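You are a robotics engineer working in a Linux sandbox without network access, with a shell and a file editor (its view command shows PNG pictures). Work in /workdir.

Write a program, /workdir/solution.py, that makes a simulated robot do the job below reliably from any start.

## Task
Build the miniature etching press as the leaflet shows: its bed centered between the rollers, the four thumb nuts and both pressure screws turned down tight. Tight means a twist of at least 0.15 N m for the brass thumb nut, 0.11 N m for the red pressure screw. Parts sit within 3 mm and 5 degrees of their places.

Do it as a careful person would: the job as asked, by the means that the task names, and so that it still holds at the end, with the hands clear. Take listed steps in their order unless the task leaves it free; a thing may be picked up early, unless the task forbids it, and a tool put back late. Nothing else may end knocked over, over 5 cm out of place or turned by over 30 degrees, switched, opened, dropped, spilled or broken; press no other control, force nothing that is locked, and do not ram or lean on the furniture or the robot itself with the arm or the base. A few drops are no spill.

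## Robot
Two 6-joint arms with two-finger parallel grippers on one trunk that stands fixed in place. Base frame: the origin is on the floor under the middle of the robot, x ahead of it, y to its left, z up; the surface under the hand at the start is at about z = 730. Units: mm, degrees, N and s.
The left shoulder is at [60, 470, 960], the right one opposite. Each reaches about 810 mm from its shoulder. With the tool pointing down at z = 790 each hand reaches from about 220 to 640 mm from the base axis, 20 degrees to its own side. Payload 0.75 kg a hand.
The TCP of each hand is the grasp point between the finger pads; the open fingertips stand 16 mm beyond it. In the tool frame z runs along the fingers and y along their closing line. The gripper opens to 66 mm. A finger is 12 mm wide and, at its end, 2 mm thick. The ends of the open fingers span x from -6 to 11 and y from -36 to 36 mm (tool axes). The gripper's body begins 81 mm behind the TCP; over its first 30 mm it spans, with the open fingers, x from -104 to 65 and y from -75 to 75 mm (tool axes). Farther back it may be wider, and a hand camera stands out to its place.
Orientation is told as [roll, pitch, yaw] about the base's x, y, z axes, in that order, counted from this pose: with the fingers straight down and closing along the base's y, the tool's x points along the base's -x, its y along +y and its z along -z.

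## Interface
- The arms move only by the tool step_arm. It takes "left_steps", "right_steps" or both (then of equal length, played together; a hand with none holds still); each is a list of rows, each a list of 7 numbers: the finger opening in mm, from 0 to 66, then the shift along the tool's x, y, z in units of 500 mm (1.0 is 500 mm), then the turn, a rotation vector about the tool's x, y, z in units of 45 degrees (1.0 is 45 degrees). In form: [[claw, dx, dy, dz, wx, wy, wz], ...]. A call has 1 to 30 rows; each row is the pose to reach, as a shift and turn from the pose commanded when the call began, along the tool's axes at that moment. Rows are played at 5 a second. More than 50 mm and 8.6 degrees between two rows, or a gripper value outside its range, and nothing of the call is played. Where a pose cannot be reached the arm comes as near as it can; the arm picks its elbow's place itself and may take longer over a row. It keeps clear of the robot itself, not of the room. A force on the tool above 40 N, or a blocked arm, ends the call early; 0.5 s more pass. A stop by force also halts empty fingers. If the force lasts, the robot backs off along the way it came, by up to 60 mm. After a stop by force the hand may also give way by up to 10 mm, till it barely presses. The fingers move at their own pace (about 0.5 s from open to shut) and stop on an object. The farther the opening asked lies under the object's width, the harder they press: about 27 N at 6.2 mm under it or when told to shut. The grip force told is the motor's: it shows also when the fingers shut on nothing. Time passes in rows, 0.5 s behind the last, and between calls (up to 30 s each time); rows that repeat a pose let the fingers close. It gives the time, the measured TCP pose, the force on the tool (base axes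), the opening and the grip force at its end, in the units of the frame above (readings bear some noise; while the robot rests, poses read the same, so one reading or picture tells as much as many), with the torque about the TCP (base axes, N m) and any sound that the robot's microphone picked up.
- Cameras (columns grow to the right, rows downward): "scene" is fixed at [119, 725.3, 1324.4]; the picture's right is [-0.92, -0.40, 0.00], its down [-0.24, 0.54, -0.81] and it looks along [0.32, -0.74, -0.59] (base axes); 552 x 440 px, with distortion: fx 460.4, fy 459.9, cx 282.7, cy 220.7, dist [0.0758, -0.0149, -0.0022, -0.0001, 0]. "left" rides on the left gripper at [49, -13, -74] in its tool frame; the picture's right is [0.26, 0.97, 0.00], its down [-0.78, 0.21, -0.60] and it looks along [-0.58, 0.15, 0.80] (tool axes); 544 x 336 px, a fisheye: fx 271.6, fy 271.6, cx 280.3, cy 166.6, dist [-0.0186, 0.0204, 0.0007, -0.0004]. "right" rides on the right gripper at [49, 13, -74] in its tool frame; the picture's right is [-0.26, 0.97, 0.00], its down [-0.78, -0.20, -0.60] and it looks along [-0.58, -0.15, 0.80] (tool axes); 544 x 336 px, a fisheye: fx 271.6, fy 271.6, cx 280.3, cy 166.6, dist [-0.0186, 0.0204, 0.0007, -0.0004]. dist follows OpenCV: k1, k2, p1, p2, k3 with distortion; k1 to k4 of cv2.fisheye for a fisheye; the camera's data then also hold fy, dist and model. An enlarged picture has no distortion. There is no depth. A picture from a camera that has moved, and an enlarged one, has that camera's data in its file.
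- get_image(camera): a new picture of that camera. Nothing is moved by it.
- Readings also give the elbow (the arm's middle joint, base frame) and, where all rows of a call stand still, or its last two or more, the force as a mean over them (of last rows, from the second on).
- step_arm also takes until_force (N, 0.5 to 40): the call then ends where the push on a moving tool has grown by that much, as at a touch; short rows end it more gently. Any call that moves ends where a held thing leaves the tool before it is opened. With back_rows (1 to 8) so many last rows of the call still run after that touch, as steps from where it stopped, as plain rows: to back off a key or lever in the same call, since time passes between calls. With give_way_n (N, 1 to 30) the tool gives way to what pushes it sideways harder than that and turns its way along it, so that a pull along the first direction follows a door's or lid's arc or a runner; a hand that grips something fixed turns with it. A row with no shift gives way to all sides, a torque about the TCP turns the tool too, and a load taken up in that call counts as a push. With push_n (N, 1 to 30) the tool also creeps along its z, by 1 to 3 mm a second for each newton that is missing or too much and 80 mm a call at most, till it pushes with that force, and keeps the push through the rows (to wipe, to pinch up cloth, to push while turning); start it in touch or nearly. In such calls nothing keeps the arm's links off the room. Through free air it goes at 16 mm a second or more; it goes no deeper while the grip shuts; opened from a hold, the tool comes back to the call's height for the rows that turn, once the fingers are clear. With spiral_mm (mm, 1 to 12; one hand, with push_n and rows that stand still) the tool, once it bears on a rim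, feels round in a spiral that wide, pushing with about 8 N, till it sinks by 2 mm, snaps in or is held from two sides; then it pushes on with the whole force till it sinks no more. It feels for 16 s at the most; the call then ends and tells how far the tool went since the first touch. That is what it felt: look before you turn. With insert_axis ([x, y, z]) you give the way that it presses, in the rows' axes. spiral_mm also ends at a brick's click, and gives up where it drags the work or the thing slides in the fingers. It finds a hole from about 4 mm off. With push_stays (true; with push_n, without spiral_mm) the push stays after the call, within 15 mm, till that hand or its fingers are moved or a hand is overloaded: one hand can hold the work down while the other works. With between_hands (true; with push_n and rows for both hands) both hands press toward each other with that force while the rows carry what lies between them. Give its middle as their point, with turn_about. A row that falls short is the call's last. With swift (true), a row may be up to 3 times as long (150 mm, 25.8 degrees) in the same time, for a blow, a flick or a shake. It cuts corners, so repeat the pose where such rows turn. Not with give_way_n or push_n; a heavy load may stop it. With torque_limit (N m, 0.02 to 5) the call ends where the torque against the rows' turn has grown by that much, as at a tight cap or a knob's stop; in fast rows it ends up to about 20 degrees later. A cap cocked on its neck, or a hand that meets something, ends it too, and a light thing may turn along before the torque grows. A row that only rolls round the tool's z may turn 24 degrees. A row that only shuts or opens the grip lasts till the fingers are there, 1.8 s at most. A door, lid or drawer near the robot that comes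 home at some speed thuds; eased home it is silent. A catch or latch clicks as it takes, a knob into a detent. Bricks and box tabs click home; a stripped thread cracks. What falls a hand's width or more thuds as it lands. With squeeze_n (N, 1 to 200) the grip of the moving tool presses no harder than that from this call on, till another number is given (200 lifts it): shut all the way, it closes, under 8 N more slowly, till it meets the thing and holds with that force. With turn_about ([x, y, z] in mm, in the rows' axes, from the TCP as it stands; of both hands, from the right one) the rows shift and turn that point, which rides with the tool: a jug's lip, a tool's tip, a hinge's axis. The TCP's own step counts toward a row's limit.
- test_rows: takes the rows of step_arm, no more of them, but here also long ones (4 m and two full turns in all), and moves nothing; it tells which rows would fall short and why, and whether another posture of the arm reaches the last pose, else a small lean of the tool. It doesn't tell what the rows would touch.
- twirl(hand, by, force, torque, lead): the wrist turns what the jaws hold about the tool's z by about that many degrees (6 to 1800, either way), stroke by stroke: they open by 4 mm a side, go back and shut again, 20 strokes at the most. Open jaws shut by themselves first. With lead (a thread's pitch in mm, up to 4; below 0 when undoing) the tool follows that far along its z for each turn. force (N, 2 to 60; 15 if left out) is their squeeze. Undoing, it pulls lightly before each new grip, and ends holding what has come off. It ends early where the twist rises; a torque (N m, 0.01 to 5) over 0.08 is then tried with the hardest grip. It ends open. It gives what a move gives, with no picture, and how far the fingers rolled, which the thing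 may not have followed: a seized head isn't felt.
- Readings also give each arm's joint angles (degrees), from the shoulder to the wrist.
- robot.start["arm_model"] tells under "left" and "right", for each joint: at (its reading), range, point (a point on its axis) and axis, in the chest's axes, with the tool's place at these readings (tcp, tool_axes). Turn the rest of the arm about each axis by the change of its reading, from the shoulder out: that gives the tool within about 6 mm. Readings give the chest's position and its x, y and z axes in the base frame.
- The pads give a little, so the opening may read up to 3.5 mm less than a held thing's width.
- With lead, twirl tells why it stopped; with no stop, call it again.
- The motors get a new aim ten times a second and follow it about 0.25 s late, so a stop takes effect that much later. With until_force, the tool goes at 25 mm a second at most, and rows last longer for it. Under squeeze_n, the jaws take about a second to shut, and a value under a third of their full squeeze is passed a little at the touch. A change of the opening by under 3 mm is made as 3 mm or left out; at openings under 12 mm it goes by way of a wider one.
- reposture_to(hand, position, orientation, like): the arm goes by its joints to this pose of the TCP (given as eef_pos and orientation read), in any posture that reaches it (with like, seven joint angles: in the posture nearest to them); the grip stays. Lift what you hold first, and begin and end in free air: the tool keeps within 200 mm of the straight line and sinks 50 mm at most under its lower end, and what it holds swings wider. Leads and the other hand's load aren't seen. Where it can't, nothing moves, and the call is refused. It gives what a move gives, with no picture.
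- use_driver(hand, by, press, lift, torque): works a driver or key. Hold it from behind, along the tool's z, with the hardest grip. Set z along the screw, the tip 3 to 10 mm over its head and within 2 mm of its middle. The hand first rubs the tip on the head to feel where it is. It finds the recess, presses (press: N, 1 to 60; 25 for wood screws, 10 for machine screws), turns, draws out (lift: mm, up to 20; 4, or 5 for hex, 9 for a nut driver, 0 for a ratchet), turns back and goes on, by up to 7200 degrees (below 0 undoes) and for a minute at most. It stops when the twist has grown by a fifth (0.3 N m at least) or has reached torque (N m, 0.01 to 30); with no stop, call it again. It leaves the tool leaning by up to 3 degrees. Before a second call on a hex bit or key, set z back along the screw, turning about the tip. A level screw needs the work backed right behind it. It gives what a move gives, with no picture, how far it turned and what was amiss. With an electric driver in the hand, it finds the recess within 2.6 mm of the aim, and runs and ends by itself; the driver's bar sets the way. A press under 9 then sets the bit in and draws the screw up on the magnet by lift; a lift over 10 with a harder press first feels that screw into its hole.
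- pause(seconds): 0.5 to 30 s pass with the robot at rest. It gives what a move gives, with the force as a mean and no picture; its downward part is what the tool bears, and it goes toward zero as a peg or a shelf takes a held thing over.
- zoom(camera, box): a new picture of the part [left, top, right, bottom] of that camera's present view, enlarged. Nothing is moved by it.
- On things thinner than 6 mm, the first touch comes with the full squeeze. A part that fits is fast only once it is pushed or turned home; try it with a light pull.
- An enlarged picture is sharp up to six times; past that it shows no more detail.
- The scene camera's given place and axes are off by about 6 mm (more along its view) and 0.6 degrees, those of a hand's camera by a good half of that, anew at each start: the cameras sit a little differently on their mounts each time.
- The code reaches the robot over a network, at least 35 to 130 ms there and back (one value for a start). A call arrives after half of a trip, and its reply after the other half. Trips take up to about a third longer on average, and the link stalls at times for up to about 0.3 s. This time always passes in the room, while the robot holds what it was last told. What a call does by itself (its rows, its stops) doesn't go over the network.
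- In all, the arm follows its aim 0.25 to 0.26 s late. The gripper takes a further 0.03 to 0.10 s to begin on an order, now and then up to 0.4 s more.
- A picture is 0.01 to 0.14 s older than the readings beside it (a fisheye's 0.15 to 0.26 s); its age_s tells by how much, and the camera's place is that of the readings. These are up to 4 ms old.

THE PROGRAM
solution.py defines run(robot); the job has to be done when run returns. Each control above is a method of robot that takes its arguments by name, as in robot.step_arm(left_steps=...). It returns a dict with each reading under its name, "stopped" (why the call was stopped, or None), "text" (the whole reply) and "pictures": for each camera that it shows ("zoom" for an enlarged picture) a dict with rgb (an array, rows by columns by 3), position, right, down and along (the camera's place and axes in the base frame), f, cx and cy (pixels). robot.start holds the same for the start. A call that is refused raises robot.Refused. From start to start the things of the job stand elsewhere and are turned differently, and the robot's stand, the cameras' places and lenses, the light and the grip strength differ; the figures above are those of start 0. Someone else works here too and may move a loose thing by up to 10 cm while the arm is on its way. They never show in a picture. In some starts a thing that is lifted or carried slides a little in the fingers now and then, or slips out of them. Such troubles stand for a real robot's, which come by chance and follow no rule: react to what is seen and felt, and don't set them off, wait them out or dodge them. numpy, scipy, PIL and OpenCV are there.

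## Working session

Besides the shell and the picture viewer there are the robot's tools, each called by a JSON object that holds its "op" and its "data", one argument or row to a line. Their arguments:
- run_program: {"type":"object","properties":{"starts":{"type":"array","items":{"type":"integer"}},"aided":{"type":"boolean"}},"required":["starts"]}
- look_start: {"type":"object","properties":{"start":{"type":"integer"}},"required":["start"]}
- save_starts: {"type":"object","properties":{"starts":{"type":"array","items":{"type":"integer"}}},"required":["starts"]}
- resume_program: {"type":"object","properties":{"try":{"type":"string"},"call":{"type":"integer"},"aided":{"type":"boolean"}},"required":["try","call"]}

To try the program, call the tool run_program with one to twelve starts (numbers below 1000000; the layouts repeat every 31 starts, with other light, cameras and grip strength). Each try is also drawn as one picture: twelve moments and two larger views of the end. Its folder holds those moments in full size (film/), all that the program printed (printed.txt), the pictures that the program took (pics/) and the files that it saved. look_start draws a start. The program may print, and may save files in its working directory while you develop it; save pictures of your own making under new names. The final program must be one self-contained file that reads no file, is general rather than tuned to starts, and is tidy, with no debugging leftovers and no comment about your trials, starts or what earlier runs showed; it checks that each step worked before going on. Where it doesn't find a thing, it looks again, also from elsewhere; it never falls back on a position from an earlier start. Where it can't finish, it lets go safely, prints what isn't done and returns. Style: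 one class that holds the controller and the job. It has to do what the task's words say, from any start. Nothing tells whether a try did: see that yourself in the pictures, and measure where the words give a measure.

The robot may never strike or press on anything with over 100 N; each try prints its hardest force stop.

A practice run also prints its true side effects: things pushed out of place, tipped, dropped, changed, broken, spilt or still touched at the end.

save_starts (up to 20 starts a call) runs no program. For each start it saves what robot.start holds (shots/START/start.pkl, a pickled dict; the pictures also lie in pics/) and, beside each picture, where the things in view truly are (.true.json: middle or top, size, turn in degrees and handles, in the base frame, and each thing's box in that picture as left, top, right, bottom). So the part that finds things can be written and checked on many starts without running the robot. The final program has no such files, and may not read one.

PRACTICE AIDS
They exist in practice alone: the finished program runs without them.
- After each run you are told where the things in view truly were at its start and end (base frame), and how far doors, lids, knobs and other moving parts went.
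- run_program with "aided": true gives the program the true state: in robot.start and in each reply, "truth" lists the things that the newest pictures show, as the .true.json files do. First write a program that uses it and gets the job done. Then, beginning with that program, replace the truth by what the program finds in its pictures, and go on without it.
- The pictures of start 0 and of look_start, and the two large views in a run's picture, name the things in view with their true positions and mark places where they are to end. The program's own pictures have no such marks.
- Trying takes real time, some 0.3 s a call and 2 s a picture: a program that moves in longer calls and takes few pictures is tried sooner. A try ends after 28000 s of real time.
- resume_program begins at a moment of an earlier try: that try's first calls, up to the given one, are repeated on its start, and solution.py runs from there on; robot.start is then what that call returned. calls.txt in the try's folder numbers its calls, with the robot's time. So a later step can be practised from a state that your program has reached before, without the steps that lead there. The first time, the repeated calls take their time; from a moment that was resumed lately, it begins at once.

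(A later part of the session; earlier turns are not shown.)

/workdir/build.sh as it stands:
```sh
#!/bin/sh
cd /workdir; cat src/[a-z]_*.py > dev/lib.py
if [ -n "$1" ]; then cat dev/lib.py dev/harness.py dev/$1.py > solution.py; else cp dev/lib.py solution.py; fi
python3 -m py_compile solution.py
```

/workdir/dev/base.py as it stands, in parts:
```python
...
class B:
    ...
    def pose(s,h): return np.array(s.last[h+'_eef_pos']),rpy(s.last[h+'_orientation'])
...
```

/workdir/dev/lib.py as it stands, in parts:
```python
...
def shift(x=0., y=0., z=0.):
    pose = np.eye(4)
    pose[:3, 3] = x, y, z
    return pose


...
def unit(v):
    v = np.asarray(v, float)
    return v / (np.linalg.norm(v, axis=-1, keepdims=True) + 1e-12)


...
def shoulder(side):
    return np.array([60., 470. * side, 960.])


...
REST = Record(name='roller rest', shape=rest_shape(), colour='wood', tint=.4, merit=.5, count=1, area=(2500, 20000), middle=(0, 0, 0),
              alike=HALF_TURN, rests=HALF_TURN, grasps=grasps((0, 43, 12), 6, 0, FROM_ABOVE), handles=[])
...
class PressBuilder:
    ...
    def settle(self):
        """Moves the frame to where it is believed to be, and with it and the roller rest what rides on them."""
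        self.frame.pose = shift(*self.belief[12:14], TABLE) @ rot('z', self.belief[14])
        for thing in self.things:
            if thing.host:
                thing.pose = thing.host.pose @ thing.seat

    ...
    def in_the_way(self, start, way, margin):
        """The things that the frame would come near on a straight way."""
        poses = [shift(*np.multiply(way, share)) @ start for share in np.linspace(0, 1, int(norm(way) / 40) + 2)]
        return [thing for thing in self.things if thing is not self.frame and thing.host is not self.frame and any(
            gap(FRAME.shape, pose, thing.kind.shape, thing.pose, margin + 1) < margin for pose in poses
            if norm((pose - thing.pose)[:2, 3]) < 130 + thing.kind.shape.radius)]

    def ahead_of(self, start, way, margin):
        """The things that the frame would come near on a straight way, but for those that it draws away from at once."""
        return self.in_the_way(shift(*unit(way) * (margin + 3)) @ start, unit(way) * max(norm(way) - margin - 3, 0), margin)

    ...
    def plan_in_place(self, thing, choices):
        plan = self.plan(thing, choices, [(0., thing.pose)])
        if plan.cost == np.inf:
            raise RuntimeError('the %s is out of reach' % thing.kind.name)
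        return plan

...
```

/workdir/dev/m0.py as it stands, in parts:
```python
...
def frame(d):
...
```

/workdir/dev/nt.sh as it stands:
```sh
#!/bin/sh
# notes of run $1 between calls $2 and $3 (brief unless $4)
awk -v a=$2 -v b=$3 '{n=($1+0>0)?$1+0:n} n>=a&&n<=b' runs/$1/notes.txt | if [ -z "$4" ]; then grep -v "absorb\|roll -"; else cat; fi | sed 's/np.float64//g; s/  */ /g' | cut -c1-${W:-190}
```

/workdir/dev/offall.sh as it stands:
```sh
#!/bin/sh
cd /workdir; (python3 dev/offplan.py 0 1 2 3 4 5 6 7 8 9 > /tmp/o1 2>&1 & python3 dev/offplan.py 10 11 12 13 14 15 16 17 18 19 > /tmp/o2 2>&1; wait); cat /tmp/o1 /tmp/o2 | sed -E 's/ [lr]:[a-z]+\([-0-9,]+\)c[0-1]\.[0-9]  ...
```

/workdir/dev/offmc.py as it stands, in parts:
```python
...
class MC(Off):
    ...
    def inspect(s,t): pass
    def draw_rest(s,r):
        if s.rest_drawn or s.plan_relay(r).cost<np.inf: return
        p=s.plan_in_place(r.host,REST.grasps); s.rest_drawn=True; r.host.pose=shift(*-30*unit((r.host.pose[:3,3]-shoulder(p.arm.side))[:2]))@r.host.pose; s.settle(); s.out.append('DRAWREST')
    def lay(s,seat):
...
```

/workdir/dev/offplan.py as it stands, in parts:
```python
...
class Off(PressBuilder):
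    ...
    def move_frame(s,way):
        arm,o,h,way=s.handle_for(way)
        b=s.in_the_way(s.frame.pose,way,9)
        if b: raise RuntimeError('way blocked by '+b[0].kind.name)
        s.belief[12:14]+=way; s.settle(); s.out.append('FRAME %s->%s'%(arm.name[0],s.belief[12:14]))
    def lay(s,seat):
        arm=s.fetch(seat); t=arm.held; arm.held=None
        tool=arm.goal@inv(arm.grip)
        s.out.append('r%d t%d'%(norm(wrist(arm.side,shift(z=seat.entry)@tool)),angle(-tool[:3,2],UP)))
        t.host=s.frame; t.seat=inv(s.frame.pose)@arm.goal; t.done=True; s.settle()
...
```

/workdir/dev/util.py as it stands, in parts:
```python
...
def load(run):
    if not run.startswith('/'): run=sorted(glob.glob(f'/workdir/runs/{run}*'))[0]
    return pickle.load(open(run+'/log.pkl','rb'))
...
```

{"op": "resume_program", "data": {
  "try": "068_start204",
  "call": 1015,
  "aided": true
}}

```text
start 204: the program ran to its end; ended at 1907 s after 259 calls; force stops 1, the hardest at 40 N; side effects: none; picture: runs/071_start204/film.png
truly, at the start (base frame, mm): handwheel roller middle [449.0, -106.0, 755.0], turned -63.0 degrees; miniature press bed middle [414.0, 252.0, 734.0], turned -101.0 degrees; plain steel roller middle [505.0, -66.0, 755.0], turned -63.0 degrees; brass lower bearing middle [335.0, 377.0, 739.0], turned -129.0 degrees; black upper bearing middle [275.0, 174.0, 741.0], turned -155.0 degrees; press bridge middle [621.0, 395.0, 736.0], turned -75.0 degrees; brass lower bearing middle [551.0, 291.0, 739.0], turned -5.0 degrees; black upper bearing middle [416.0, 485.0, 741.0], turned 173.0 degrees; press bridge middle [439.0, 373.0, 736.0], turned -135.0 degrees; brass thumb nut middle [306.0, -47.0, 737.0], turned -121.0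 degrees; brass thumb nut middle [215.0, -85.0, 737.0], turned -94.0 degrees; red pressure screw middle [452.0, -254.0, 758.0], turned -76.0 degrees; brass thumb nut middle [345.0, -137.0, 737.0], turned -108.0 degrees; brass thumb nut middle [351.0, -201.0, 737.0], turned -59.0 degrees; red pressure screw middle [464.0, -305.0, 758.0], turned -76.0 degrees; miniature press frame middle [415.0, 80.0, 782.0], turned -90.0 degrees
truly, at the end (base frame, mm): handwheel roller middle [312.0, 52.0, 760.0], turned -86.0 degrees; miniature press bed middle [310.0, 62.0, 777.0], turned -87.0 degrees; plain steel roller middle [311.0, 62.0, 794.0], turned -87.0 degrees; brass lower bearing middle [309.0, 104.0, 757.0], turned -86.0 degrees; black upper bearing middle [313.0, 20.0, 797.0], turned -87.0 degrees; press bridge middle [309.0, 104.0, 818.0], turned -87.0 degrees; brass lower bearing middle [314.0, 21.0, 757.0], turned 94.0 degrees; black upper bearing middle [309.0, 104.0, 797.0], turned 93.0 degrees; press bridge middle [313.0, 20.0, 818.0], turned -88.0 degrees; brass thumb nut middle [284.0, 19.0, 829.0], turned -94.0 degrees; brass thumb nut middle [339.0, 106.0, 829.0], turned -46.0 degrees; red pressure screw middle [452.0, -254.0, 758.0], turned -76.0 degrees; brass thumb nut middle [279.0, 102.0, 829.0], turned -137.0 degrees; brass thumb nut middle [344.0, 22.0, 829.0], turned 4.0 degrees; red pressure screw middle [464.0, -305.0, 758.0], turned -76.0 degrees; miniature press frame middle [311.0, 62.0, 782.0], turned -87.0 degrees
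1042 STOP step_arm stopped in row 2 (right hand): the force on the tool passed its limit at 40 N (the readings are from after the stop); the commanded pose is now the measured one
Setback: stopped in row 2 (right hand): the force on the tool passed its limit at 40 N (the readings are from after the stop); the commanded pose is now the measured one.
Setback: there is no room for the fingers.
Setback: the thumb nut is out of reach.
Setback: there is no room for the fingers.
missing []
```

```bash
cd /workdir; grep -E -- '-- |FAILED|STOP|frame at|put at|seated [0-9-]' runs/071_start204/notes.txt | cut -c1-230; W=170 dev/nt.sh 071_start204 1028 1043
```

```text
1027 -- move frame [ 0. 30.]
1042 STOP stopped in row 2 (right hand): the force on the tool passed its limit at 40 N (the readings are from after the stop); the commanded pose is now the measured one
1045 !!!! FAILED RuntimeError('stopped in row 2 (right hand): the force on the tool passed its limit at 40 N (the readings are from after the stop); the commanded pose is now the measured one') t 1551.3 ['screw_on', 'fetch', 'rela
1048 -- take right thumb nut [256.04 -19.89 737.  ] cost 4.3 tilt 30 t 1556.4
1055 !!!! FAILED RuntimeError('there is no room for the fingers') t 1567.0 ['screw_on', 'fetch', 'relay', 'take', 'take', 'grip', 'close_in']
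1071 !!!! FAILED RuntimeError('the thumb nut is out of reach') t 1590.8 ['screw_on', 'fetch', 'relay']
1074 -- take right thumb nut [260.53 -24.24 737.  ] cost 3.9 tilt 20 t 1597.2
1079 !!!! FAILED RuntimeError('there is no room for the fingers') t 1601.2 ['screw_on', 'fetch', 'take', 'take', 'grip', 'close_in']
1116 -- take right thumb nut [255.61 -21.14 737.  ] cost 2.0 tilt 20 t 1638.5
1128 -- aside thumb nut
1142 put at [ 300. -220.  737.]
1142 -- take right thumb nut [ 296.81 -221.81  737.  ] cost 0.0 tilt 0 t 1679.3
1163 -- insert right thumb nut [-30.  -42.   99.1] t 1713.2
1276 seated 1 thumb nut [-0.26  0.01  1.04] 0.1 TRUE [-29.2 -41.5  99. ]
1032 see frame s0.82 n257 t0.96 b0.00 [-1.77 -0.26 -2.07 0.46 0.09 0.19]
1033 hop err [-0.44 1.32 1.04] [ 0.34 -0.06 -0.06] droop [ 0.23 0.4 0.27 -0.37 0.34 0.46]
1034 hop err [0.03 1.37 0.56] [ 0.31 -0.4 -0.11] droop [ 0.29 0.35 0.36 -0.2 -0. 0.3 ]
1036 hop err [1.73 1.62 0.87] [ 0.13 -0.09 0.16] droop [ 0.27 0.46 0.03 -0.32 0.11 0.52]
1038 sink 25.9 short -0.5 moved [ -0.98 -0.32 -26.34] F [1.3, 1.9, 2.5]
1042 STOP stopped in row 2 (right hand): the force on the tool passed its limit at 40 N (the readings are from after the stop); the commanded pose is now the measured one
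```

```bash
cd /workdir; python3 - <<'E'
import re
s=open('dev/offmc.py').read()
a=s.index('    def draw_rest(s,r):'); b=s.index('    def lay(s,seat):')
s=s[:a]+'''    def draw_rest(s,r):
        p=s.plan_in_place(r,REST.grasps); s.rest_drawn=True; r.pose=shift(*-30*unit((r.pose[:3,3]-shoulder(p.arm.side))[:2]))@r.pose; s.settle(); s.out.append('DRAWREST')
'''+s[b:]
open('dev/offmc.py','w').write(s)
s=open('dev/offplan.py').read().replace('b=s.in_the_way(s.frame.pose,way,9)','b=s.ahead_of(s.frame.pose,way,9)')
open('dev/offplan.py','w').write(s)
E
./build.sh; cd dev; (timeout 280 python3 offmc.py plain 0 15 > /tmp/mc_a.txt 2>&1 &) ; timeout 280 python3 offmc.py plain 15 30 > /tmp/mc_b.txt 2>&1; sleep 5; cat /tmp/mc_a.txt /tmp/mc_b.txt | cut -c1-40; grep -h -E '!!!!|\(the|\(no|Error' /tmp/mc_a.txt /tmp/mc_b.txt
```

```text
0 L0 9s [317. -16.   2.] r:lower(387,-50
1 L1 7s [321. -16.   4.] r:thumb(388,-21
2 L2 9s [312. -14.   2.] r:bridg(310,-46
3 L3 8s [334. -16.   0.] FRAME r->[ 318.
4 L4 15s [315.  -1.   3.] FRAME l->[312.
5 L5 13s [322. -14.   1.] FRAME l->[312.
6 L6 11s [331. -13.   5.] r:thumb(315,-2
7 L7 12s [318. -16.   1.] FRAME r->[318.
8 L8 12s [320. -12.   4.] l:bridg(318,46
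9 L9 12s [318. -17.   5.] l:bridg(354,10
10 L10 11s [314. -17.   2.] l:bridg(328,
11 L11 14s [319. -20.   3.] r:upper(349,
12 L12 15s [319. -16.   3.] r:thumb(219,
13 L13 13s [316. -20.   1.] r:thumb(224,
14 L14 18s [311.  59.   2.] r:upper(234,
15 L15 10s [321. -15.   5.] l:upper(295,
16 L16 12s [319. -21.  -1.] r:thumb(318,
17 L17 10s [313. -17.  -3.] l:upper(332,
18 L18 12s [328.  52.   7.] l:upper(275,
19 L19 12s [324. -15.   5.] l:bridg(354,
20 L20 11s [318. -15.   1.] FRAME l->[31
21 L21 18s [318. -14.   3.] FRAME l->[31
22 L22 18s [313.  57.   4.] r:thumb(234,
23 L23 12s [321. -16.   3.] FRAME l->[31
24 L24 12s [371.  26.   3.] r:thumb(369,
25 L25 9s [327. -16.   6.] FRAME r->[312
26 L26 15s [319. -13.   6.] r:thumb(262,
27 L27 12s [308. -16.  -1.] r:upper(287,
28 L28 11s [371.  26.   2.] r:lower(432,
29 L29 12s [312. -17.   2.] l:lower(340,
```

```bash
cd /workdir; python3 - <<'E'
import pickle,numpy as np
L=pickle.load(open('runs/071_start204/log.pkl','rb'))
for n,name,kw,d,x in L:
    if 1036<=n<=1047 and 'right_eef_pos' in d: print(n,name,d['t'],d['right_eef_pos'],d['right_orientation'],d['right_ft_force'],x['belief'][12:].round(1))
    if 1026<=n<=1060 and d.get('truth'):
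        tr=d['truth']; tr=sum(tr.values(),[]) if isinstance(tr,dict) else tr
        print('   ',n,[(t['name'][-9:],t['centre'],t['yaw']) for t in tr if 'frame' in t['name'] or ('nut' in t['name'] and t['centre'][2]<750)])
E
awk 'length>140' solution.py; python3 -m pyflakes solution.py 2>/dev/null | head
```

```text
    1026 [('thumb nut', [253.0, -17.0, 737.0], 147.0), ('ess frame', [310.0, 57.0, 782.0], -86.0)]
    1027 [('thumb nut', [253.0, -17.0, 737.0], 147.0), ('ess frame', [310.0, 57.0, 782.0], -86.0)]
    1028 [('thumb nut', [253.0, -17.0, 737.0], 147.0), ('ess frame', [310.0, 57.0, 782.0], -86.0)]
    1029 [('thumb nut', [253.0, -17.0, 737.0], 147.0), ('ess frame', [310.0, 57.0, 782.0], -86.0)]
    1030 [('thumb nut', [253.0, -17.0, 737.0], 147.0), ('ess frame', [310.0, 57.0, 782.0], -86.0)]
    1031 [('thumb nut', [253.0, -17.0, 737.0], 147.0), ('ess frame', [310.0, 57.0, 782.0], -86.0)]
    1032 [('thumb nut', [253.0, -17.0, 737.0], 147.0), ('ess frame', [310.0, 57.0, 782.0], -86.0)]
    1033 [('thumb nut', [253.0, -17.0, 737.0], 147.0), ('ess frame', [310.0, 57.0, 782.0], -86.0)]
    1034 [('thumb nut', [253.0, -17.0, 737.0], 147.0), ('ess frame', [310.0, 57.0, 782.0], -86.0)]
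    1035 [('thumb nut', [253.0, -17.0, 737.0], 147.0), ('ess frame', [310.0, 57.0, 782.0], -86.0)]
1036 step_arm 1539.8 [314.5, -1.7, 792.8] [-1.5, -23.1, 96.5] [0.6, 1.7, 3.1] [315.4  54.4   3.9]
    1036 [('thumb nut', [253.0, -17.0, 737.0], 147.0), ('ess frame', [310.0, 57.0, 782.0], -86.0)]
1037 step_arm 1541.6 [313.6, -2.4, 778.4] [-1.5, -23.1, 96.5] [0.6, 1.7, 2.3] [315.4  54.4   3.9]
    1037 [('thumb nut', [253.0, -17.0, 737.0], 147.0), ('ess frame', [310.0, 57.0, 782.0], -86.0)]
1038 step_arm 1543.0 [313.5, -2.1, 766.5] [-1.5, -23.1, 96.5] [1.3, 1.9, 2.5] [315.4  54.4   3.9]
    1038 [('thumb nut', [253.0, -17.0, 737.0], 147.0), ('ess frame', [310.0, 57.0, 782.0], -86.0)]
1039 step_arm 1544.0 [314.0, 1.3, 763.5] [-1.0, -22.5, 96.2] [-4.7, -8.4, 2.8] [315.4  54.4   3.9]
    1039 [('thumb nut', [253.0, -17.0, 737.0], 147.0), ('ess frame', [310.0, 57.0, 782.0], -86.0)]
1040 step_arm 1544.9 [316.0, 4.8, 760.8] [-0.8, -21.5, 96.3] [-5.7, -15.2, 3.0] [315.4  54.4   3.9]
    1040 [('thumb nut', [253.0, -17.0, 737.0], 147.0), ('ess frame', [310.0, 57.0, 782.0], -86.0)]
1041 step_arm 1545.9 [316.2, 5.1, 759.9] [0.1, -20.0, 96.3] [-12.6, -28.7, 4.8] [315.4  54.4   3.9]
    1041 [('thumb nut', [253.0, -17.0, 737.0], 147.0), ('ess frame', [310.0, 57.0, 782.0], -86.0)]
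1042 step_arm 1547.0 [318.6, 9.6, 759.2] [-0.3, -19.5, 96.9] [4.6, 7.0, -0.4] [315.4  54.4   3.9]
    1042 [('thumb nut', [253.0, -17.0, 737.0], 147.0), ('ess frame', [311.0, 63.0, 782.0], -87.0)]
1043 step_arm 1548.0 [316.3, 2.2, 757.1] [0.1, -19.2, 97.0] [5.2, 9.4, -2.4] [315.4  54.4   3.9]
    1043 [('thumb nut', [253.0, -17.0, 737.0], 147.0), ('ess frame', [311.0, 63.0, 782.0], -87.0)]
1044 step_arm 1551.3 [314.7, -0.4, 864.5] [0.5, -19.1, 97.0] [-0.5, -1.2, -4.4] [315.4  54.4   3.9]
    1044 [('thumb nut', [253.0, -17.0, 737.0], 147.0), ('ess frame', [311.0, 63.0, 782.0], -87.0)]
    1045 [('thumb nut', [253.0, -17.0, 737.0], 147.0), ('ess frame', [311.0, 63.0, 782.0], -87.0)]
1046 step_arm 1553.5 [314.9, -0.3, 865.1] [0.5, -19.1, 97.0] [-0.6, -1.0, -4.4] [316.6  59.3   3.4]
    1046 [('thumb nut', [253.0, -17.0, 737.0], 147.0), ('ess frame', [311.0, 63.0, 782.0], -87.0)]
1047 step_arm 1554.2 [314.9, -0.3, 865.1] [0.5, -19.1, 97.0] [-1.1, -1.9, -4.3] [316.6  59.3   3.4]
    1047 [('thumb nut', [253.0, -17.0, 737.0], 147.0), ('ess frame', [311.0, 63.0, 782.0], -87.0)]
    1048 [('thumb nut', [253.0, -17.0, 737.0], 147.0), ('ess frame', [311.0, 63.0, 782.0], -87.0)]
    1049 [('thumb nut', [253.0, -17.0, 737.0], 147.0), ('ess frame', [311.0, 63.0, 782.0], -87.0)]
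    1050 [('thumb nut', [253.0, -17.0, 737.0], 147.0), ('ess frame', [311.0, 63.0, 782.0], -87.0)]
    1051 [('thumb nut', [253.0, -17.0, 737.0], 147.0), ('ess frame', [311.0, 63.0, 782.0], -87.0)]
    1052 [('thumb nut', [253.0, -17.0, 737.0], 147.0), ('ess frame', [311.0, 63.0, 782.0], -87.0)]
    1053 [('thumb nut', [253.0, -17.0, 737.0], 147.0), ('ess frame', [311.0, 63.0, 782.0], -87.0)]
    1054 [('thumb nut', [253.0, -17.0, 737.0], 147.0), ('ess frame', [311.0, 63.0, 782.0], -87.0)]
    1055 [('thumb nut', [253.0, -17.0, 737.0], 147.0), ('ess frame', [311.0, 63.0, 782.0], -87.0)]
    1056 [('thumb nut', [253.0, -17.0, 737.0], 147.0), ('ess frame', [311.0, 63.0, 782.0], -87.0)]
    1057 [('thumb nut', [253.0, -17.0, 737.0], 147.0), ('ess frame', [311.0, 63.0, 782.0], -87.0)]
    1058 [('thumb nut', [253.0, -17.0, 737.0], 147.0), ('ess frame', [311.0, 63.0, 782.0], -87.0)]
    1059 [('thumb nut', [253.0, -17.0, 737.0], 147.0)]
    1060 [('thumb nut', [253.0, -17.0, 737.0], 147.0)]
```

```bash
cd /workdir; ./build.sh; cp solution.py dev/final_072.py; rm -rf dev/src_072; cp -r src dev/src_072; tail -5 solution.py
```

```text
                print('The %s hand is not clear: %s.' % (arm.name, error))


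def run(robot):
    PressBuilder(robot).build()
```

{"op": "run_program", "data": {
  "starts": [236,237,238,239,240,241,242,243,244,245,246,247]
}}

```text
start 236: the program ran to its end; ended at 2007 s after 1220 calls; force stops 0; side effects: none; picture: runs/072_start236/film.png
truly, at the start (base frame, mm): handwheel roller middle [571.0, -123.0, 755.0], turned -97.0 degrees; miniature press bed middle [510.0, 218.0, 734.0], turned -71.0 degrees; plain steel roller middle [639.0, -122.0, 755.0], turned -97.0 degrees; brass lower bearing middle [550.0, 417.0, 739.0], turned -67.0 degrees; black upper bearing middle [662.0, 381.0, 741.0], turned -59.0 degrees; press bridge middle [446.0, 366.0, 736.0], turned 93.0 degrees; brass lower bearing middle [607.0, 326.0, 739.0], turned -1.0 degrees; black upper bearing middle [690.0, 285.0, 741.0], turned 43.0 degrees; press bridge middle [354.0, 158.0, 736.0], turned 137.0 degrees; brass thumb nut middle [351.0, 88.0, 737.0], turned -77.0 degrees; brass thumb nut middle [436.0, -18.0, 737.0], turned 46.0 degrees; red pressure screw middle [460.0, -170.0, 739.0], turned -35.0 degrees; brass thumb nut middle [372.0, -127.0, 737.0], turned -70.0 degrees; brass thumb nut middle [351.0, -220.0, 737.0], turned -68.0 degrees; red pressure screw middle [466.0, -267.0, 758.0], turned -84.0 degrees; miniature press frame middle [515.0, 80.0, 782.0], turned -90.0 degrees
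truly, at the end (base frame, mm): handwheel roller middle [331.0, -26.0, 759.0], turned -81.0 degrees; miniature press bed middle [329.0, -17.0, 776.0], turned -82.0 degrees; plain steel roller middle [328.0, -18.0, 793.0], turned -82.0 degrees; brass lower bearing middle [323.0, 25.0, 756.0], turned -81.0 degrees; black upper bearing middle [335.0, -58.0, 796.0], turned -82.0 degrees; press bridge middle [322.0, 25.0, 817.0], turned 98.0 degrees; brass lower bearing middle [335.0, -58.0, 756.0], turned 98.0 degrees; black upper bearing middle [323.0, 25.0, 796.0], turned -82.0 degrees; press bridge middle [334.0, -58.0, 817.0], turned 98.0 degrees; brass thumb nut middle [305.0, -62.0, 827.0], turned -48.0 degrees; brass thumb nut middle [364.0, -54.0, 829.0], turned 174.0 degrees; red pressure screw middle [322.0, 25.0, 830.0], turned -115.0 degrees; brass thumb nut middle [352.0, 29.0, 828.0], turned 144.0 degrees; brass thumb nut middle [293.0, 21.0, 827.0], turned -158.0 degrees; red pressure screw middle [334.0, -58.0, 830.0], turned -21.0 degrees; screw block middle [466.0, -241.0, 741.0], turned -82.0 degrees
Setback: the bridge is not where it was.
Setback: stopped in row 1 (left hand): the held thing left the tool; the commanded pose is now the measured one.

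start 237: the program ran to its end; ended at 1907 s after 1185 calls; force stops 0; side effects: none; picture: runs/072_start237/film.png
truly, at the start (base frame, mm): handwheel roller middle [503.0, -92.0, 755.0], turned -104.0 degrees; miniature press bed middle [390.0, 250.0, 734.0], turned -100.0 degrees; plain steel roller middle [572.0, -98.0, 755.0], turned -104.0 degrees; brass lower bearing middle [341.0, 374.0, 739.0], turned 38.0 degrees; black upper bearing middle [565.0, 381.0, 741.0], turned -131.0 degrees; press bridge middle [442.0, 409.0, 736.0], turned -96.0 degrees; brass lower bearing middle [574.0, 241.0, 739.0], turned 172.0 degrees; black upper bearing middle [630.0, 189.0, 741.0], turned 61.0 degrees; press bridge middle [453.0, 355.0, 736.0], turned -99.0 degrees; brass thumb nut middle [418.0, -99.0, 737.0], turned 178.0 degrees; brass thumb nut middle [375.0, -18.0, 737.0], turned -77.0 degrees; red pressure screw middle [546.0, -211.0, 739.0], turned 171.0 degrees; brass thumb nut middle [311.0, -92.0, 737.0], turned 50.0 degrees; brass thumb nut middle [379.0, -139.0, 737.0], turned -57.0 degrees; red pressure screw middle [504.0, -317.0, 758.0], turned -100.0 degrees; miniature press frame middle [465.0, 80.0, 782.0], turned -90.0 degrees
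truly, at the end (base frame, mm): handwheel roller middle [307.0, -22.0, 760.0], turned -86.0 degrees; miniature press bed middle [307.0, -13.0, 777.0], turned -86.0 degrees; plain steel roller middle [307.0, -12.0, 794.0], turned -86.0 degrees; brass lower bearing middle [304.0, 30.0, 757.0], turned 94.0 degrees; black upper bearing middle [310.0, -54.0, 797.0], turned -86.0 degrees; press bridge middle [303.0, 29.0, 818.0], turned -86.0 degrees; brass lower bearing middle [310.0, -54.0, 757.0], turned -86.0 degrees; black upper bearing middle [304.0, 30.0, 797.0], turned 94.0 degrees; press bridge middle [310.0, -54.0, 818.0], turned -86.0 degrees; brass thumb nut middle [334.0, 32.0, 829.0], turned -21.0 degrees; brass thumb nut middle [280.0, -56.0, 829.0], turned -91.0 degrees; red pressure screw middle [303.0, 29.0, 831.0], turned 85.0 degrees; brass thumb nut middle [340.0, -52.0, 829.0], turned 105.0 degrees; brass thumb nut middle [274.0, 28.0, 829.0], turned -161.0 degrees; red pressure screw middle [310.0, -54.0, 831.0], turned -29.0 degrees; screw block middle [510.0, -292.0, 741.0], turned -102.0 degrees
Setback: stopped in row 7 (right hand): the held thing left the tool; the commanded pose is now the measured one.

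start 238: the program ran to its end; ended at 2175 s after 1304 calls; force stops 0; side effects: none; picture: runs/072_start238/film.png
truly, at the start (base frame, mm): handwheel roller middle [445.0, -156.0, 755.0], turned -90.0 degrees; miniature press bed middle [427.0, 219.0, 734.0], turned -105.0 degrees; plain steel roller middle [513.0, -147.0, 755.0], turned -90.0 degrees; brass lower bearing middle [415.0, -55.0, 739.0], turned -78.0 degrees; black upper bearing middle [531.0, 437.0, 741.0], turned -170.0 degrees; press bridge middle [273.0, 245.0, 736.0], turned -40.0 degrees; brass lower bearing middle [563.0, 346.0, 739.0], turned -170.0 degrees; black upper bearing middle [472.0, 441.0, 741.0], turned -6.0 degrees; press bridge middle [430.0, 351.0, 736.0], turned -166.0 degrees; brass thumb nut middle [255.0, -25.0, 737.0], turned 99.0 degrees; brass thumb nut middle [249.0, -90.0, 737.0], turned -60.0 degrees; red pressure screw middle [389.0, -205.0, 739.0], turned -48.0 degrees; brass thumb nut middle [308.0, -144.0, 737.0], turned -56.0 degrees; brass thumb nut middle [243.0, -141.0, 737.0], turned -42.0 degrees; red pressure screw middle [488.0, -320.0, 758.0], turned -80.0 degrees; roller rest middle [478.0, -144.0, 743.0], turned -90.0 degrees
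truly, at the end (base frame, mm): handwheel roller middle [328.0, -25.0, 760.0], turned -85.0 degrees; miniature press bed middle [328.0, -16.0, 777.0], turned -85.0 degrees; plain steel roller middle [328.0, -16.0, 794.0], turned -85.0 degrees; brass lower bearing middle [331.0, -58.0, 757.0], turned -85.0 degrees; black upper bearing middle [331.0, -58.0, 797.0], turned 95.0 degrees; press bridge middle [331.0, -59.0, 818.0], turned 95.0 degrees; brass lower bearing middle [324.0, 26.0, 757.0], turned -85.0 degrees; black upper bearing middle [324.0, 25.0, 797.0], turned -85.0 degrees; press bridge middle [323.0, 25.0, 818.0], turned -85.0 degrees; brass thumb nut middle [361.0, -55.0, 829.0], turned 41.0 degrees; brass thumb nut middle [354.0, 28.0, 829.0], turned 126.0 degrees; red pressure screw middle [323.0, 25.0, 831.0], turned -73.0 degrees; brass thumb nut middle [301.0, -60.0, 829.0], turned 134.0 degrees; brass thumb nut middle [294.0, 23.0, 829.0], turned 71.0 degrees; red pressure screw middle [331.0, -59.0, 831.0], turned -4.0 degrees; screw block middle [485.0, -294.0, 741.0], turned -79.0 degrees
Setback: there is no room for the fingers.
Setback: the thumb nut is not where it was.
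Setback: the upper bearing isn't down in its place.
Setback: stopped in row 7 (right hand): the held thing left the tool; the commanded pose is now the measured one.

start 239: the program ran to its end; ended at 1737 s after 1087 calls; force stops 0; side effects: none; picture: runs/072_start239/film.png
truly, at the start (base frame, mm): handwheel roller middle [373.0, -98.0, 755.0], turned -79.0 degrees; miniature press bed middle [401.0, 193.0, 734.0], turned -90.0 degrees; plain steel roller middle [438.0, -74.0, 755.0], turned -79.0 degrees; brass lower bearing middle [553.0, 251.0, 739.0], turned 65.0 degrees; black upper bearing middle [258.0, 264.0, 741.0], turned -133.0 degrees; press bridge middle [290.0, 355.0, 736.0], turned -60.0 degrees; brass lower bearing middle [538.0, 53.0, 739.0], turned 3.0 degrees; black upper bearing middle [502.0, 384.0, 741.0], turned 148.0 degrees; press bridge middle [420.0, 383.0, 736.0], turned 56.0 degrees; brass thumb nut middle [234.0, 71.0, 737.0], turned -95.0 degrees; brass thumb nut middle [291.0, -47.0, 737.0], turned 3.0 degrees; red pressure screw middle [479.0, -230.0, 758.0], turned -58.0 degrees; brass thumb nut middle [221.0, -41.0, 737.0], turned -92.0 degrees; brass thumb nut middle [283.0, -252.0, 737.0], turned -71.0 degrees; red pressure screw middle [507.0, -274.0, 758.0], turned -58.0 degrees; miniature press frame middle [415.0, 80.0, 782.0], turned -90.0 degrees
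truly, at the end (base frame, mm): handwheel roller middle [312.0, 40.0, 760.0], turned -85.0 degrees; miniature press bed middle [311.0, 49.0, 777.0], turned -85.0 degrees; plain steel roller middle [313.0, 50.0, 794.0], turned -85.0 degrees; brass lower bearing middle [316.0, 8.0, 757.0], turned 95.0 degrees; black upper bearing middle [316.0, 8.0, 797.0], turned -85.0 degrees; press bridge middle [316.0, 8.0, 818.0], turned -85.0 degrees; brass lower bearing middle [308.0, 92.0, 757.0], turned 95.0 degrees; black upper bearing middle [308.0, 91.0, 797.0], turned 95.0 degrees; press bridge middle [308.0, 91.0, 818.0], turned 95.0 degrees; brass thumb nut middle [286.0, 5.0, 829.0], turned 155.0 degrees; brass thumb nut middle [338.0, 94.0, 829.0], turned 164.0 degrees; red pressure screw middle [308.0, 91.0, 831.0], turned -35.0 degrees; brass thumb nut middle [346.0, 11.0, 829.0], turned -136.0 degrees; brass thumb nut middle [278.0, 89.0, 829.0], turned -106.0 degrees; red pressure screw middle [316.0, 8.0, 831.0], turned 7.0 degrees; screw block middle [493.0, -252.0, 741.0], turned -58.0 degrees
Setback: stopped in row 12 (right hand): the held thing left the tool; the commanded pose is now the measured one.

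start 240: the program ran to its end; ended at 2197 s after 1427 calls; force stops 0; side effects: none; picture: runs/072_start240/film.png
truly, at the start (base frame, mm): handwheel roller middle [505.0, -46.0, 755.0], turned -77.0 degrees; miniature press bed middle [534.0, 289.0, 734.0], turned -81.0 degrees; plain steel roller middle [569.0, -22.0, 755.0], turned -77.0 degrees; brass lower bearing middle [462.0, 373.0, 739.0], turned -161.0 degrees; black upper bearing middle [624.0, 135.0, 741.0], turned 136.0 degrees; press bridge middle [346.0, 422.0, 736.0], turned -144.0 degrees; brass lower bearing middle [623.0, 209.0, 739.0], turned 102.0 degrees; black upper bearing middle [300.0, 351.0, 741.0], turned 80.0 degrees; press bridge middle [539.0, 416.0, 736.0], turned -160.0 degrees; brass thumb nut middle [383.0, -19.0, 737.0], turned 126.0 degrees; brass thumb nut middle [320.0, -2.0, 737.0], turned -40.0 degrees; red pressure screw middle [486.0, -213.0, 758.0], turned -52.0 degrees; brass thumb nut middle [343.0, -64.0, 737.0], turned -58.0 degrees; brass thumb nut middle [266.0, -82.0, 737.0], turned -99.0 degrees; red pressure screw middle [518.0, -254.0, 758.0], turned -52.0 degrees; miniature press frame middle [465.0, 130.0, 782.0], turned -90.0 degrees
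truly, at the end (base frame, mm): handwheel roller middle [334.0, -23.0, 760.0], turned -82.0 degrees; miniature press bed middle [333.0, -14.0, 777.0], turned -83.0 degrees; plain steel roller middle [332.0, -14.0, 794.0], turned -83.0 degrees; brass lower bearing middle [327.0, 28.0, 757.0], turned -83.0 degrees; black upper bearing middle [328.0, 28.0, 797.0], turned 97.0 degrees; press bridge middle [327.0, 28.0, 818.0], turned -83.0 degrees; black upper bearing middle [338.0, -55.0, 797.0], turned -83.0 degrees; press bridge middle [338.0, -56.0, 818.0], turned -83.0 degrees; brass thumb nut middle [357.0, 32.0, 829.0], turned -36.0 degrees; brass thumb nut middle [308.0, -59.0, 829.0], turned -51.0 degrees; red pressure screw middle [327.0, 28.0, 831.0], turned -158.0 degrees; brass thumb nut middle [298.0, 24.0, 829.0], turned -156.0 degrees; brass thumb nut middle [368.0, -52.0, 829.0], turned -27.0 degrees; red pressure screw middle [338.0, -56.0, 831.0], turned 25.0 degrees; screw block middle [503.0, -233.0, 741.0], turned -52.0 degrees
Setback: stopped in row 2 (left hand): the held thing left the tool; the commanded pose is now the measured one.
Setback: there is no room for the fingers.

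start 241: the program ran to its end; ended at 2071 s after 1301 calls; force stops 0; side effects: none; picture: runs/072_start241/film.png
truly, at the start (base frame, mm): handwheel roller middle [627.0, -179.0, 755.0], turned -67.0 degrees; miniature press bed middle [550.0, 184.0, 734.0], turned -87.0 degrees; plain steel roller middle [685.0, -143.0, 755.0], turned -67.0 degrees; brass lower bearing middle [668.0, 251.0, 739.0], turned -118.0 degrees; black upper bearing middle [714.0, 363.0, 741.0], turned -88.0 degrees; press bridge middle [414.0, 99.0, 736.0], turned 23.0 degrees; brass lower bearing middle [465.0, 265.0, 739.0], turned -158.0 degrees; black upper bearing middle [647.0, 355.0, 741.0], turned -139.0 degrees; press bridge middle [395.0, 18.0, 736.0], turned 73.0 degrees; brass thumb nut middle [422.0, -81.0, 737.0], turned -151.0 degrees; brass thumb nut middle [369.0, -38.0, 737.0], turned -92.0 degrees; red pressure screw middle [553.0, -320.0, 758.0], turned -114.0 degrees; brass thumb nut middle [507.0, -85.0, 737.0], turned -67.0 degrees; brass thumb nut middle [495.0, -185.0, 737.0], turned -93.0 degrees; red pressure screw middle [533.0, -367.0, 758.0], turned -114.0 degrees; miniature press frame middle [565.0, 30.0, 782.0], turned -90.0 degrees
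truly, at the end (base frame, mm): handwheel roller middle [357.0, 12.0, 758.0], turned -87.0 degrees; miniature press bed middle [356.0, 23.0, 776.0], turned -87.0 degrees; plain steel roller middle [355.0, 23.0, 792.0], turned -87.0 degrees; brass lower bearing middle [354.0, 65.0, 756.0], turned -87.0 degrees; black upper bearing middle [353.0, 65.0, 796.0], turned 93.0 degrees; press bridge middle [358.0, -19.0, 817.0], turned 93.0 degrees; black upper bearing middle [358.0, -19.0, 796.0], turned -87.0 degrees; press bridge middle [352.0, 65.0, 817.0], turned 93.0 degrees; brass thumb nut middle [383.0, 67.0, 828.0], turned -124.0 degrees; brass thumb nut middle [388.0, -17.0, 828.0], turned -53.0 degrees; red pressure screw middle [352.0, 65.0, 830.0], turned -95.0 degrees; brass thumb nut middle [323.0, 63.0, 827.0], turned -102.0 degrees; brass thumb nut middle [328.0, -20.0, 827.0], turned -69.0 degrees; red pressure screw middle [357.0, -19.0, 830.0], turned -38.0 degrees; screw block middle [545.0, -343.0, 741.0], turned -111.0 degrees
Setback: the bridge is not where it was.
Setback: the grasp missed.
Setback: the plain roller is out of reach.

start 242: the program ran to its end; ended at 1858 s after 1155 calls; force stops 0; side effects: none; picture: runs/072_start242/film.png
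truly, at the start (base frame, mm): handwheel roller middle [438.0, -245.0, 755.0], turned -107.0 degrees; miniature press bed middle [406.0, 91.0, 734.0], turned -77.0 degrees; plain steel roller middle [506.0, -255.0, 755.0], turned -107.0 degrees; brass lower bearing middle [238.0, 56.0, 739.0], turned -30.0 degrees; black upper bearing middle [561.0, -93.0, 741.0], turned 167.0 degrees; press bridge middle [308.0, 207.0, 736.0], turned 88.0 degrees; brass lower bearing middle [536.0, 79.0, 739.0], turned -159.0 degrees; black upper bearing middle [472.0, 223.0, 741.0], turned -57.0 degrees; press bridge middle [551.0, 298.0, 736.0], turned -24.0 degrees; brass thumb nut middle [359.0, -263.0, 737.0], turned -68.0 degrees; brass thumb nut middle [279.0, -162.0, 737.0], turned -119.0 degrees; red pressure screw middle [419.0, -367.0, 758.0], turned -66.0 degrees; brass thumb nut middle [286.0, -303.0, 737.0], turned 23.0 degrees; brass thumb nut middle [275.0, -255.0, 737.0], turned -90.0 degrees; red pressure screw middle [440.0, -414.0, 758.0], turned -66.0 degrees; miniature press frame middle [415.0, -70.0, 782.0], turned -90.0 degrees
truly, at the end (base frame, mm): handwheel roller middle [311.0, -22.0, 760.0], turned -93.0 degrees; miniature press bed middle [311.0, -12.0, 777.0], turned -93.0 degrees; plain steel roller middle [312.0, -12.0, 794.0], turned -93.0 degrees; black upper bearing middle [314.0, 30.0, 797.0], turned 87.0 degrees; press bridge middle [309.0, -54.0, 818.0], turned 87.0 degrees; brass lower bearing middle [314.0, 29.0, 757.0], turned 87.0 degrees; black upper bearing middle [310.0, -54.0, 797.0], turned -92.0 degrees; press bridge middle [314.0, 30.0, 818.0], turned -93.0 degrees; brass thumb nut middle [279.0, -53.0, 829.0], turned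 -60.0 degrees; brass thumb nut middle [344.0, 28.0, 829.0], turned 18.0 degrees; red pressure screw middle [314.0, 30.0, 831.0], turned -174.0 degrees; brass thumb nut middle [339.0, -56.0, 829.0], turned 102.0 degrees; brass thumb nut middle [284.0, 31.0, 829.0], turned 162.0 degrees; red pressure screw middle [309.0, -54.0, 831.0], turned 7.0 degrees; screw block middle [431.0, -390.0, 741.0], turned -66.0 degrees; roller rest middle [473.0, -243.0, 743.0], turned -107.0 degrees
Setback: there is no room for the fingers.

start 243: the program ran to its end; ended at 1920 s after 1164 calls; force stops 0; side effects: none; picture: runs/072_start243/film.png
truly, at the start (base frame, mm): handwheel roller middle [455.0, -103.0, 755.0], turned -103.0 degrees; miniature press bed middle [382.0, 243.0, 734.0], turned -96.0 degrees; plain steel roller middle [523.0, -108.0, 755.0], turned -103.0 degrees; brass lower bearing middle [676.0, 348.0, 739.0], turned -179.0 degrees; black upper bearing middle [520.0, 203.0, 741.0], turned -83.0 degrees; press bridge middle [477.0, 379.0, 736.0], turned -12.0 degrees; brass lower bearing middle [638.0, 269.0, 739.0], turned 173.0 degrees; black upper bearing middle [271.0, 358.0, 741.0], turned 144.0 degrees; press bridge middle [374.0, 427.0, 736.0], turned 66.0 degrees; brass thumb nut middle [262.0, 3.0, 737.0], turned -122.0 degrees; brass thumb nut middle [263.0, -100.0, 737.0], turned -61.0 degrees; red pressure screw middle [355.0, -133.0, 739.0], turned -126.0 degrees; brass thumb nut middle [386.0, -58.0, 737.0], turned -58.0 degrees; brass thumb nut middle [275.0, -203.0, 737.0], turned -116.0 degrees; red pressure screw middle [472.0, -276.0, 758.0], turned -113.0 degrees; miniature press frame middle [415.0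, 80.0, 782.0], turned -90.0 degrees
truly, at the end (base frame, mm): handwheel roller middle [320.0, -28.0, 760.0], turned -86.0 degrees; miniature press bed middle [319.0, -19.0, 777.0], turned -86.0 degrees; plain steel roller middle [319.0, -19.0, 794.0], turned -86.0 degrees; brass lower bearing middle [316.0, 23.0, 757.0], turned -85.0 degrees; black upper bearing middle [322.0, -61.0, 797.0], turned -86.0 degrees; press bridge middle [322.0, -61.0, 818.0], turned -86.0 degrees; brass lower bearing middle [322.0, -61.0, 757.0], turned -86.0 degrees; black upper bearing middle [316.0, 22.0, 797.0], turned 94.0 degrees; press bridge middle [316.0, 22.0, 818.0], turned 94.0 degrees; brass thumb nut middle [286.0, 21.0, 829.0], turned 157.0 degrees; brass thumb nut middle [292.0, -63.0, 829.0], turned -43.0 degrees; red pressure screw middle [316.0, 22.0, 831.0], turned -11.0 degrees; brass thumb nut middle [352.0, -59.0, 829.0], turned 7.0 degrees; brass thumb nut middle [346.0, 25.0, 829.0], turned 39.0 degrees; red pressure screw middle [322.0, -61.0, 831.0], turned -49.0 degrees; screw block middle [482.0, -251.0, 741.0], turned -113.0 degrees
Setback: there is no room for the fingers.
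Setback: there is no room for the fingers.
Setback: the lower bearing is not where it was.

start 244: the program ran to its end; ended at 1710 s after 1039 calls; force stops 0; side effects: none; picture: runs/072_start244/film.png
truly, at the start (base frame, mm): handwheel roller middle [452.0, -248.0, 755.0], turned -81.0 degrees; miniature press bed middle [522.0, 53.0, 734.0], turned 97.0 degrees; plain steel roller middle [517.0, -227.0, 755.0], turned -81.0 degrees; brass lower bearing middle [358.0, 145.0, 739.0], turned -150.0 degrees; black upper bearing middle [287.0, 9.0, 741.0], turned -173.0 degrees; press bridge middle [579.0, 188.0, 736.0], turned 45.0 degrees; brass lower bearing middle [309.0, 215.0, 739.0], turned -144.0 degrees; black upper bearing middle [385.0, 82.0, 741.0], turned -15.0 degrees; press bridge middle [500.0, 296.0, 736.0], turned -154.0 degrees; brass thumb nut middle [357.0, -188.0, 737.0], turned -71.0 degrees; brass thumb nut middle [315.0, -251.0, 737.0], turned -94.0 degrees; red pressure screw middle [555.0, -410.0, 758.0], turned -124.0 degrees; brass thumb nut middle [283.0, -197.0, 737.0], turned -127.0 degrees; brass thumb nut middle [412.0, -351.0, 737.0], turned -111.0 degrees; red pressure screw middle [526.0, -453.0, 758.0], turned -124.0 degrees; roller rest middle [483.0, -231.0, 743.0], turned -81.0 degrees
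truly, at the end (base frame, mm): handwheel roller middle [311.0, -29.0, 760.0], turned -93.0 degrees; miniature press bed middle [311.0, -19.0, 777.0], turned 87.0 degrees; plain steel roller middle [311.0, -19.0, 794.0], turned -93.0 degrees; brass lower bearing middle [309.0, -60.0, 757.0], turned -93.0 degrees; black upper bearing middle [313.0, 24.0, 797.0], turned -93.0 degrees; press bridge middle [308.0, -59.0, 818.0], turned 87.0 degrees; brass lower bearing middle [313.0, 24.0, 757.0], turned -93.0 degrees; black upper bearing middle [308.0, -60.0, 797.0], turned 87.0 degrees; press bridge middle [313.0, 23.0, 818.0], turned -93.0 degrees; brass thumb nut middle [342.0, 23.0, 829.0], turned 86.0 degrees; brass thumb nut middle [278.0, -58.0, 829.0], turned -96.0 degrees; red pressure screw middle [313.0, 23.0, 831.0], turned 137.0 degrees; brass thumb nut middle [283.0, 26.0, 829.0], turned 129.0 degrees; brass thumb nut middle [338.0, -61.0, 829.0], turned -26.0 degrees; red pressure screw middle [308.0, -59.0, 831.0], turned -41.0 degrees; screw block middle [540.0, -432.0, 741.0], turned -125.0 degrees

start 245: the program ran to its end; ended at 1582 s after 970 calls; force stops 0; side effects: none; picture: runs/072_start245/film.png
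truly, at the start (base frame, mm): handwheel roller middle [563.0, -209.0, 755.0], turned -108.0 degrees; miniature press bed middle [617.0, 95.0, 734.0], turned -91.0 degrees; plain steel roller middle [631.0, -220.0, 755.0], turned -108.0 degrees; brass lower bearing middle [432.0, -64.0, 739.0], turned 52.0 degrees; black upper bearing middle [681.0, 185.0, 741.0], turned -7.0 degrees; press bridge middle [544.0, 301.0, 736.0], turned 144.0 degrees; brass lower bearing middle [390.0, 168.0, 739.0], turned 159.0 degrees; black upper bearing middle [610.0, 266.0, 741.0], turned -120.0 degrees; press bridge middle [508.0, 178.0, 736.0], turned 105.0 degrees; brass thumb nut middle [456.0, -113.0, 737.0], turned -102.0 degrees; brass thumb nut middle [490.0, -182.0, 737.0], turned 19.0 degrees; red pressure screw middle [626.0, -343.0, 758.0], turned -102.0 degrees; brass thumb nut middle [403.0, -149.0, 737.0], turned -106.0 degrees; brass thumb nut middle [378.0, -204.0, 737.0], turned -73.0 degrees; red pressure screw middle [615.0, -394.0, 758.0], turned -102.0 degrees; roller rest middle [599.0, -207.0, 743.0], turned -108.0 degrees
truly, at the end (base frame, mm): handwheel roller middle [356.0, 13.0, 758.0], turned -90.0 degrees; miniature press bed middle [354.0, 22.0, 776.0], turned -90.0 degrees; plain steel roller middle [355.0, 23.0, 792.0], turned -90.0 degrees; black upper bearing middle [355.0, 65.0, 796.0], turned 90.0 degrees; press bridge middle [354.0, 64.0, 817.0], turned 90.0 degrees; brass lower bearing middle [356.0, 64.0, 756.0], turned -90.0 degrees; black upper bearing middle [355.0, -20.0, 796.0], turned -90.0 degrees; press bridge middle [354.0, -20.0, 817.0], turned 90.0 degrees; brass thumb nut middle [385.0, 65.0, 828.0], turned -82.0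 degrees; brass thumb nut middle [325.0, -20.0, 827.0], turned 38.0 degrees; red pressure screw middle [354.0, 64.0, 830.0], turned -78.0 degrees; brass thumb nut middle [325.0, 64.0, 827.0], turned -143.0 degrees; brass thumb nut middle [385.0, -19.0, 828.0], turned -5.0 degrees; red pressure screw middle [354.0, -20.0, 830.0], turned 20.0 degrees; screw block middle [621.0, -369.0, 741.0], turned -102.0 degrees; roller rest middle [598.0, -208.0, 743.0], turned -108.0 degrees

start 246: the program ran to its end; ended at 1856 s after 1190 calls; force stops 0; side effects: none; picture: runs/072_start246/film.png
truly, at the start (base frame, mm): handwheel roller middle [533.0, -85.0, 755.0], turned -78.0 degrees; miniature press bed middle [442.0, 227.0, 734.0], turned -89.0 degrees; plain steel roller middle [598.0, -62.0, 755.0], turned -78.0 degrees; brass lower bearing middle [340.0, 142.0, 739.0], turned -34.0 degrees; black upper bearing middle [585.0, 105.0, 741.0], turned 22.0 degrees; press bridge middle [576.0, 188.0, 736.0], turned -2.0 degrees; brass lower bearing middle [358.0, 453.0, 739.0], turned -138.0 degrees; black upper bearing middle [552.0, 327.0, 741.0], turned -110.0 degrees; press bridge middle [351.0, 323.0, 736.0], turned 10.0 degrees; brass thumb nut middle [436.0, -41.0, 737.0], turned -117.0 degrees; brass thumb nut middle [333.0, -98.0, 737.0], turned -75.0 degrees; red pressure screw middle [466.0, -244.0, 758.0], turned -95.0 degrees; brass thumb nut middle [289.0, -139.0, 737.0], turned -16.0 degrees; brass thumb nut middle [430.0, -122.0, 737.0], turned -123.0 degrees; red pressure screw middle [461.0, -296.0, 758.0], turned -95.0 degrees; miniature press frame middle [465.0, 80.0, 782.0], turned -90.0 degrees
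truly, at the end (base frame, mm): handwheel roller middle [322.0, -32.0, 760.0], turned -85.0 degrees; miniature press bed middle [320.0, -22.0, 777.0], turned -86.0 degrees; plain steel roller middle [320.0, -22.0, 794.0], turned -86.0 degrees; brass lower bearing middle [324.0, -64.0, 757.0], turned 95.0 degrees; black upper bearing middle [317.0, 20.0, 797.0], turned 94.0 degrees; press bridge middle [324.0, -64.0, 818.0], turned 94.0 degrees; brass lower bearing middle [318.0, 20.0, 757.0], turned -85.0 degrees; black upper bearing middle [324.0, -64.0, 797.0], turned -86.0 degrees; press bridge middle [317.0, 19.0, 818.0], turned 94.0 degrees; brass thumb nut middle [348.0, 22.0, 829.0], turned 98.0 degrees; brass thumb nut middle [354.0, -62.0, 829.0], turned -32.0 degrees; red pressure screw middle [317.0, 19.0, 831.0], turned 153.0 degrees; brass thumb nut middle [288.0, 18.0, 829.0], turned 130.0 degrees; red pressure screw middle [324.0, -64.0, 831.0], turned -31.0 degrees; screw block middle [464.0, -269.0, 741.0], turned -96.0 degrees

start 247: the program ran to its end; ended at 1928 s after 1208 calls; force stops 0; side effects: none; picture: runs/072_start247/film.png
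truly, at the start (base frame, mm): handwheel roller middle [569.0, -90.0, 755.0], turned -91.0 degrees; miniature press bed middle [483.0, 301.0, 734.0], turned -59.0 degrees; plain steel roller middle [637.0, -81.0, 755.0], turned -91.0 degrees; brass lower bearing middle [528.0, 417.0, 739.0], turned -101.0 degrees; black upper bearing middle [351.0, 354.0, 741.0], turned -2.0 degrees; press bridge middle [434.0, 527.0, 736.0], turned 89.0 degrees; brass lower bearing middle [618.0, 264.0, 739.0], turned -164.0 degrees; black upper bearing middle [369.0, 452.0, 741.0], turned 92.0 degrees; press bridge middle [639.0, 367.0, 736.0], turned 54.0 degrees; brass thumb nut middle [495.0, -33.0, 737.0], turned -102.0 degrees; brass thumb nut middle [481.0, 28.0, 737.0], turned -121.0 degrees; red pressure screw middle [516.0, -103.0, 739.0], turned 114.0 degrees; brass thumb nut middle [371.0, -121.0, 737.0], turned 76.0 degrees; brass thumb nut middle [438.0, -44.0, 737.0], turned -169.0 degrees; red pressure screw middle [495.0, -296.0, 739.0], turned 75.0 degrees; screw block middle [485.0, -136.0, 741.0], turned -84.0 degrees
truly, at the end (base frame, mm): handwheel roller middle [332.0, -30.0, 759.0], turned -83.0 degrees; miniature press bed middle [330.0, -21.0, 776.0], turned 97.0 degrees; plain steel roller middle [330.0, -21.0, 793.0], turned -83.0 degrees; brass lower bearing middle [326.0, 21.0, 756.0], turned -83.0 degrees; black upper bearing middle [335.0, -62.0, 796.0], turned -83.0 degrees; press bridge middle [326.0, 21.0, 817.0], turned 97.0 degrees; brass lower bearing middle [336.0, -62.0, 756.0], turned -83.0 degrees; black upper bearing middle [326.0, 21.0, 796.0], turned 97.0 degrees; press bridge middle [335.0, -61.0, 817.0], turned 97.0 degrees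; brass thumb nut middle [305.0, -65.0, 827.0], turned -89.0 degrees; brass thumb nut middle [355.0, 25.0, 828.0], turned 163.0 degrees; red pressure screw middle [325.0, 21.0, 830.0], turned -15.0 degrees; brass thumb nut middle [296.0, 18.0, 827.0], turned -44.0 degrees; brass thumb nut middle [365.0, -58.0, 828.0], turned -32.0 degrees; red pressure screw middle [334.0, -61.0, 830.0], turned 17.0 degrees; screw block middle [486.0, -135.0, 741.0], turned -83.0 degrees
Setback: stopped in row 8 (left hand): the held thing left the tool; the commanded pose is now the measured one.
Setback: the upper bearing isn't down in its place.
Setback: there is no room for the fingers.
```

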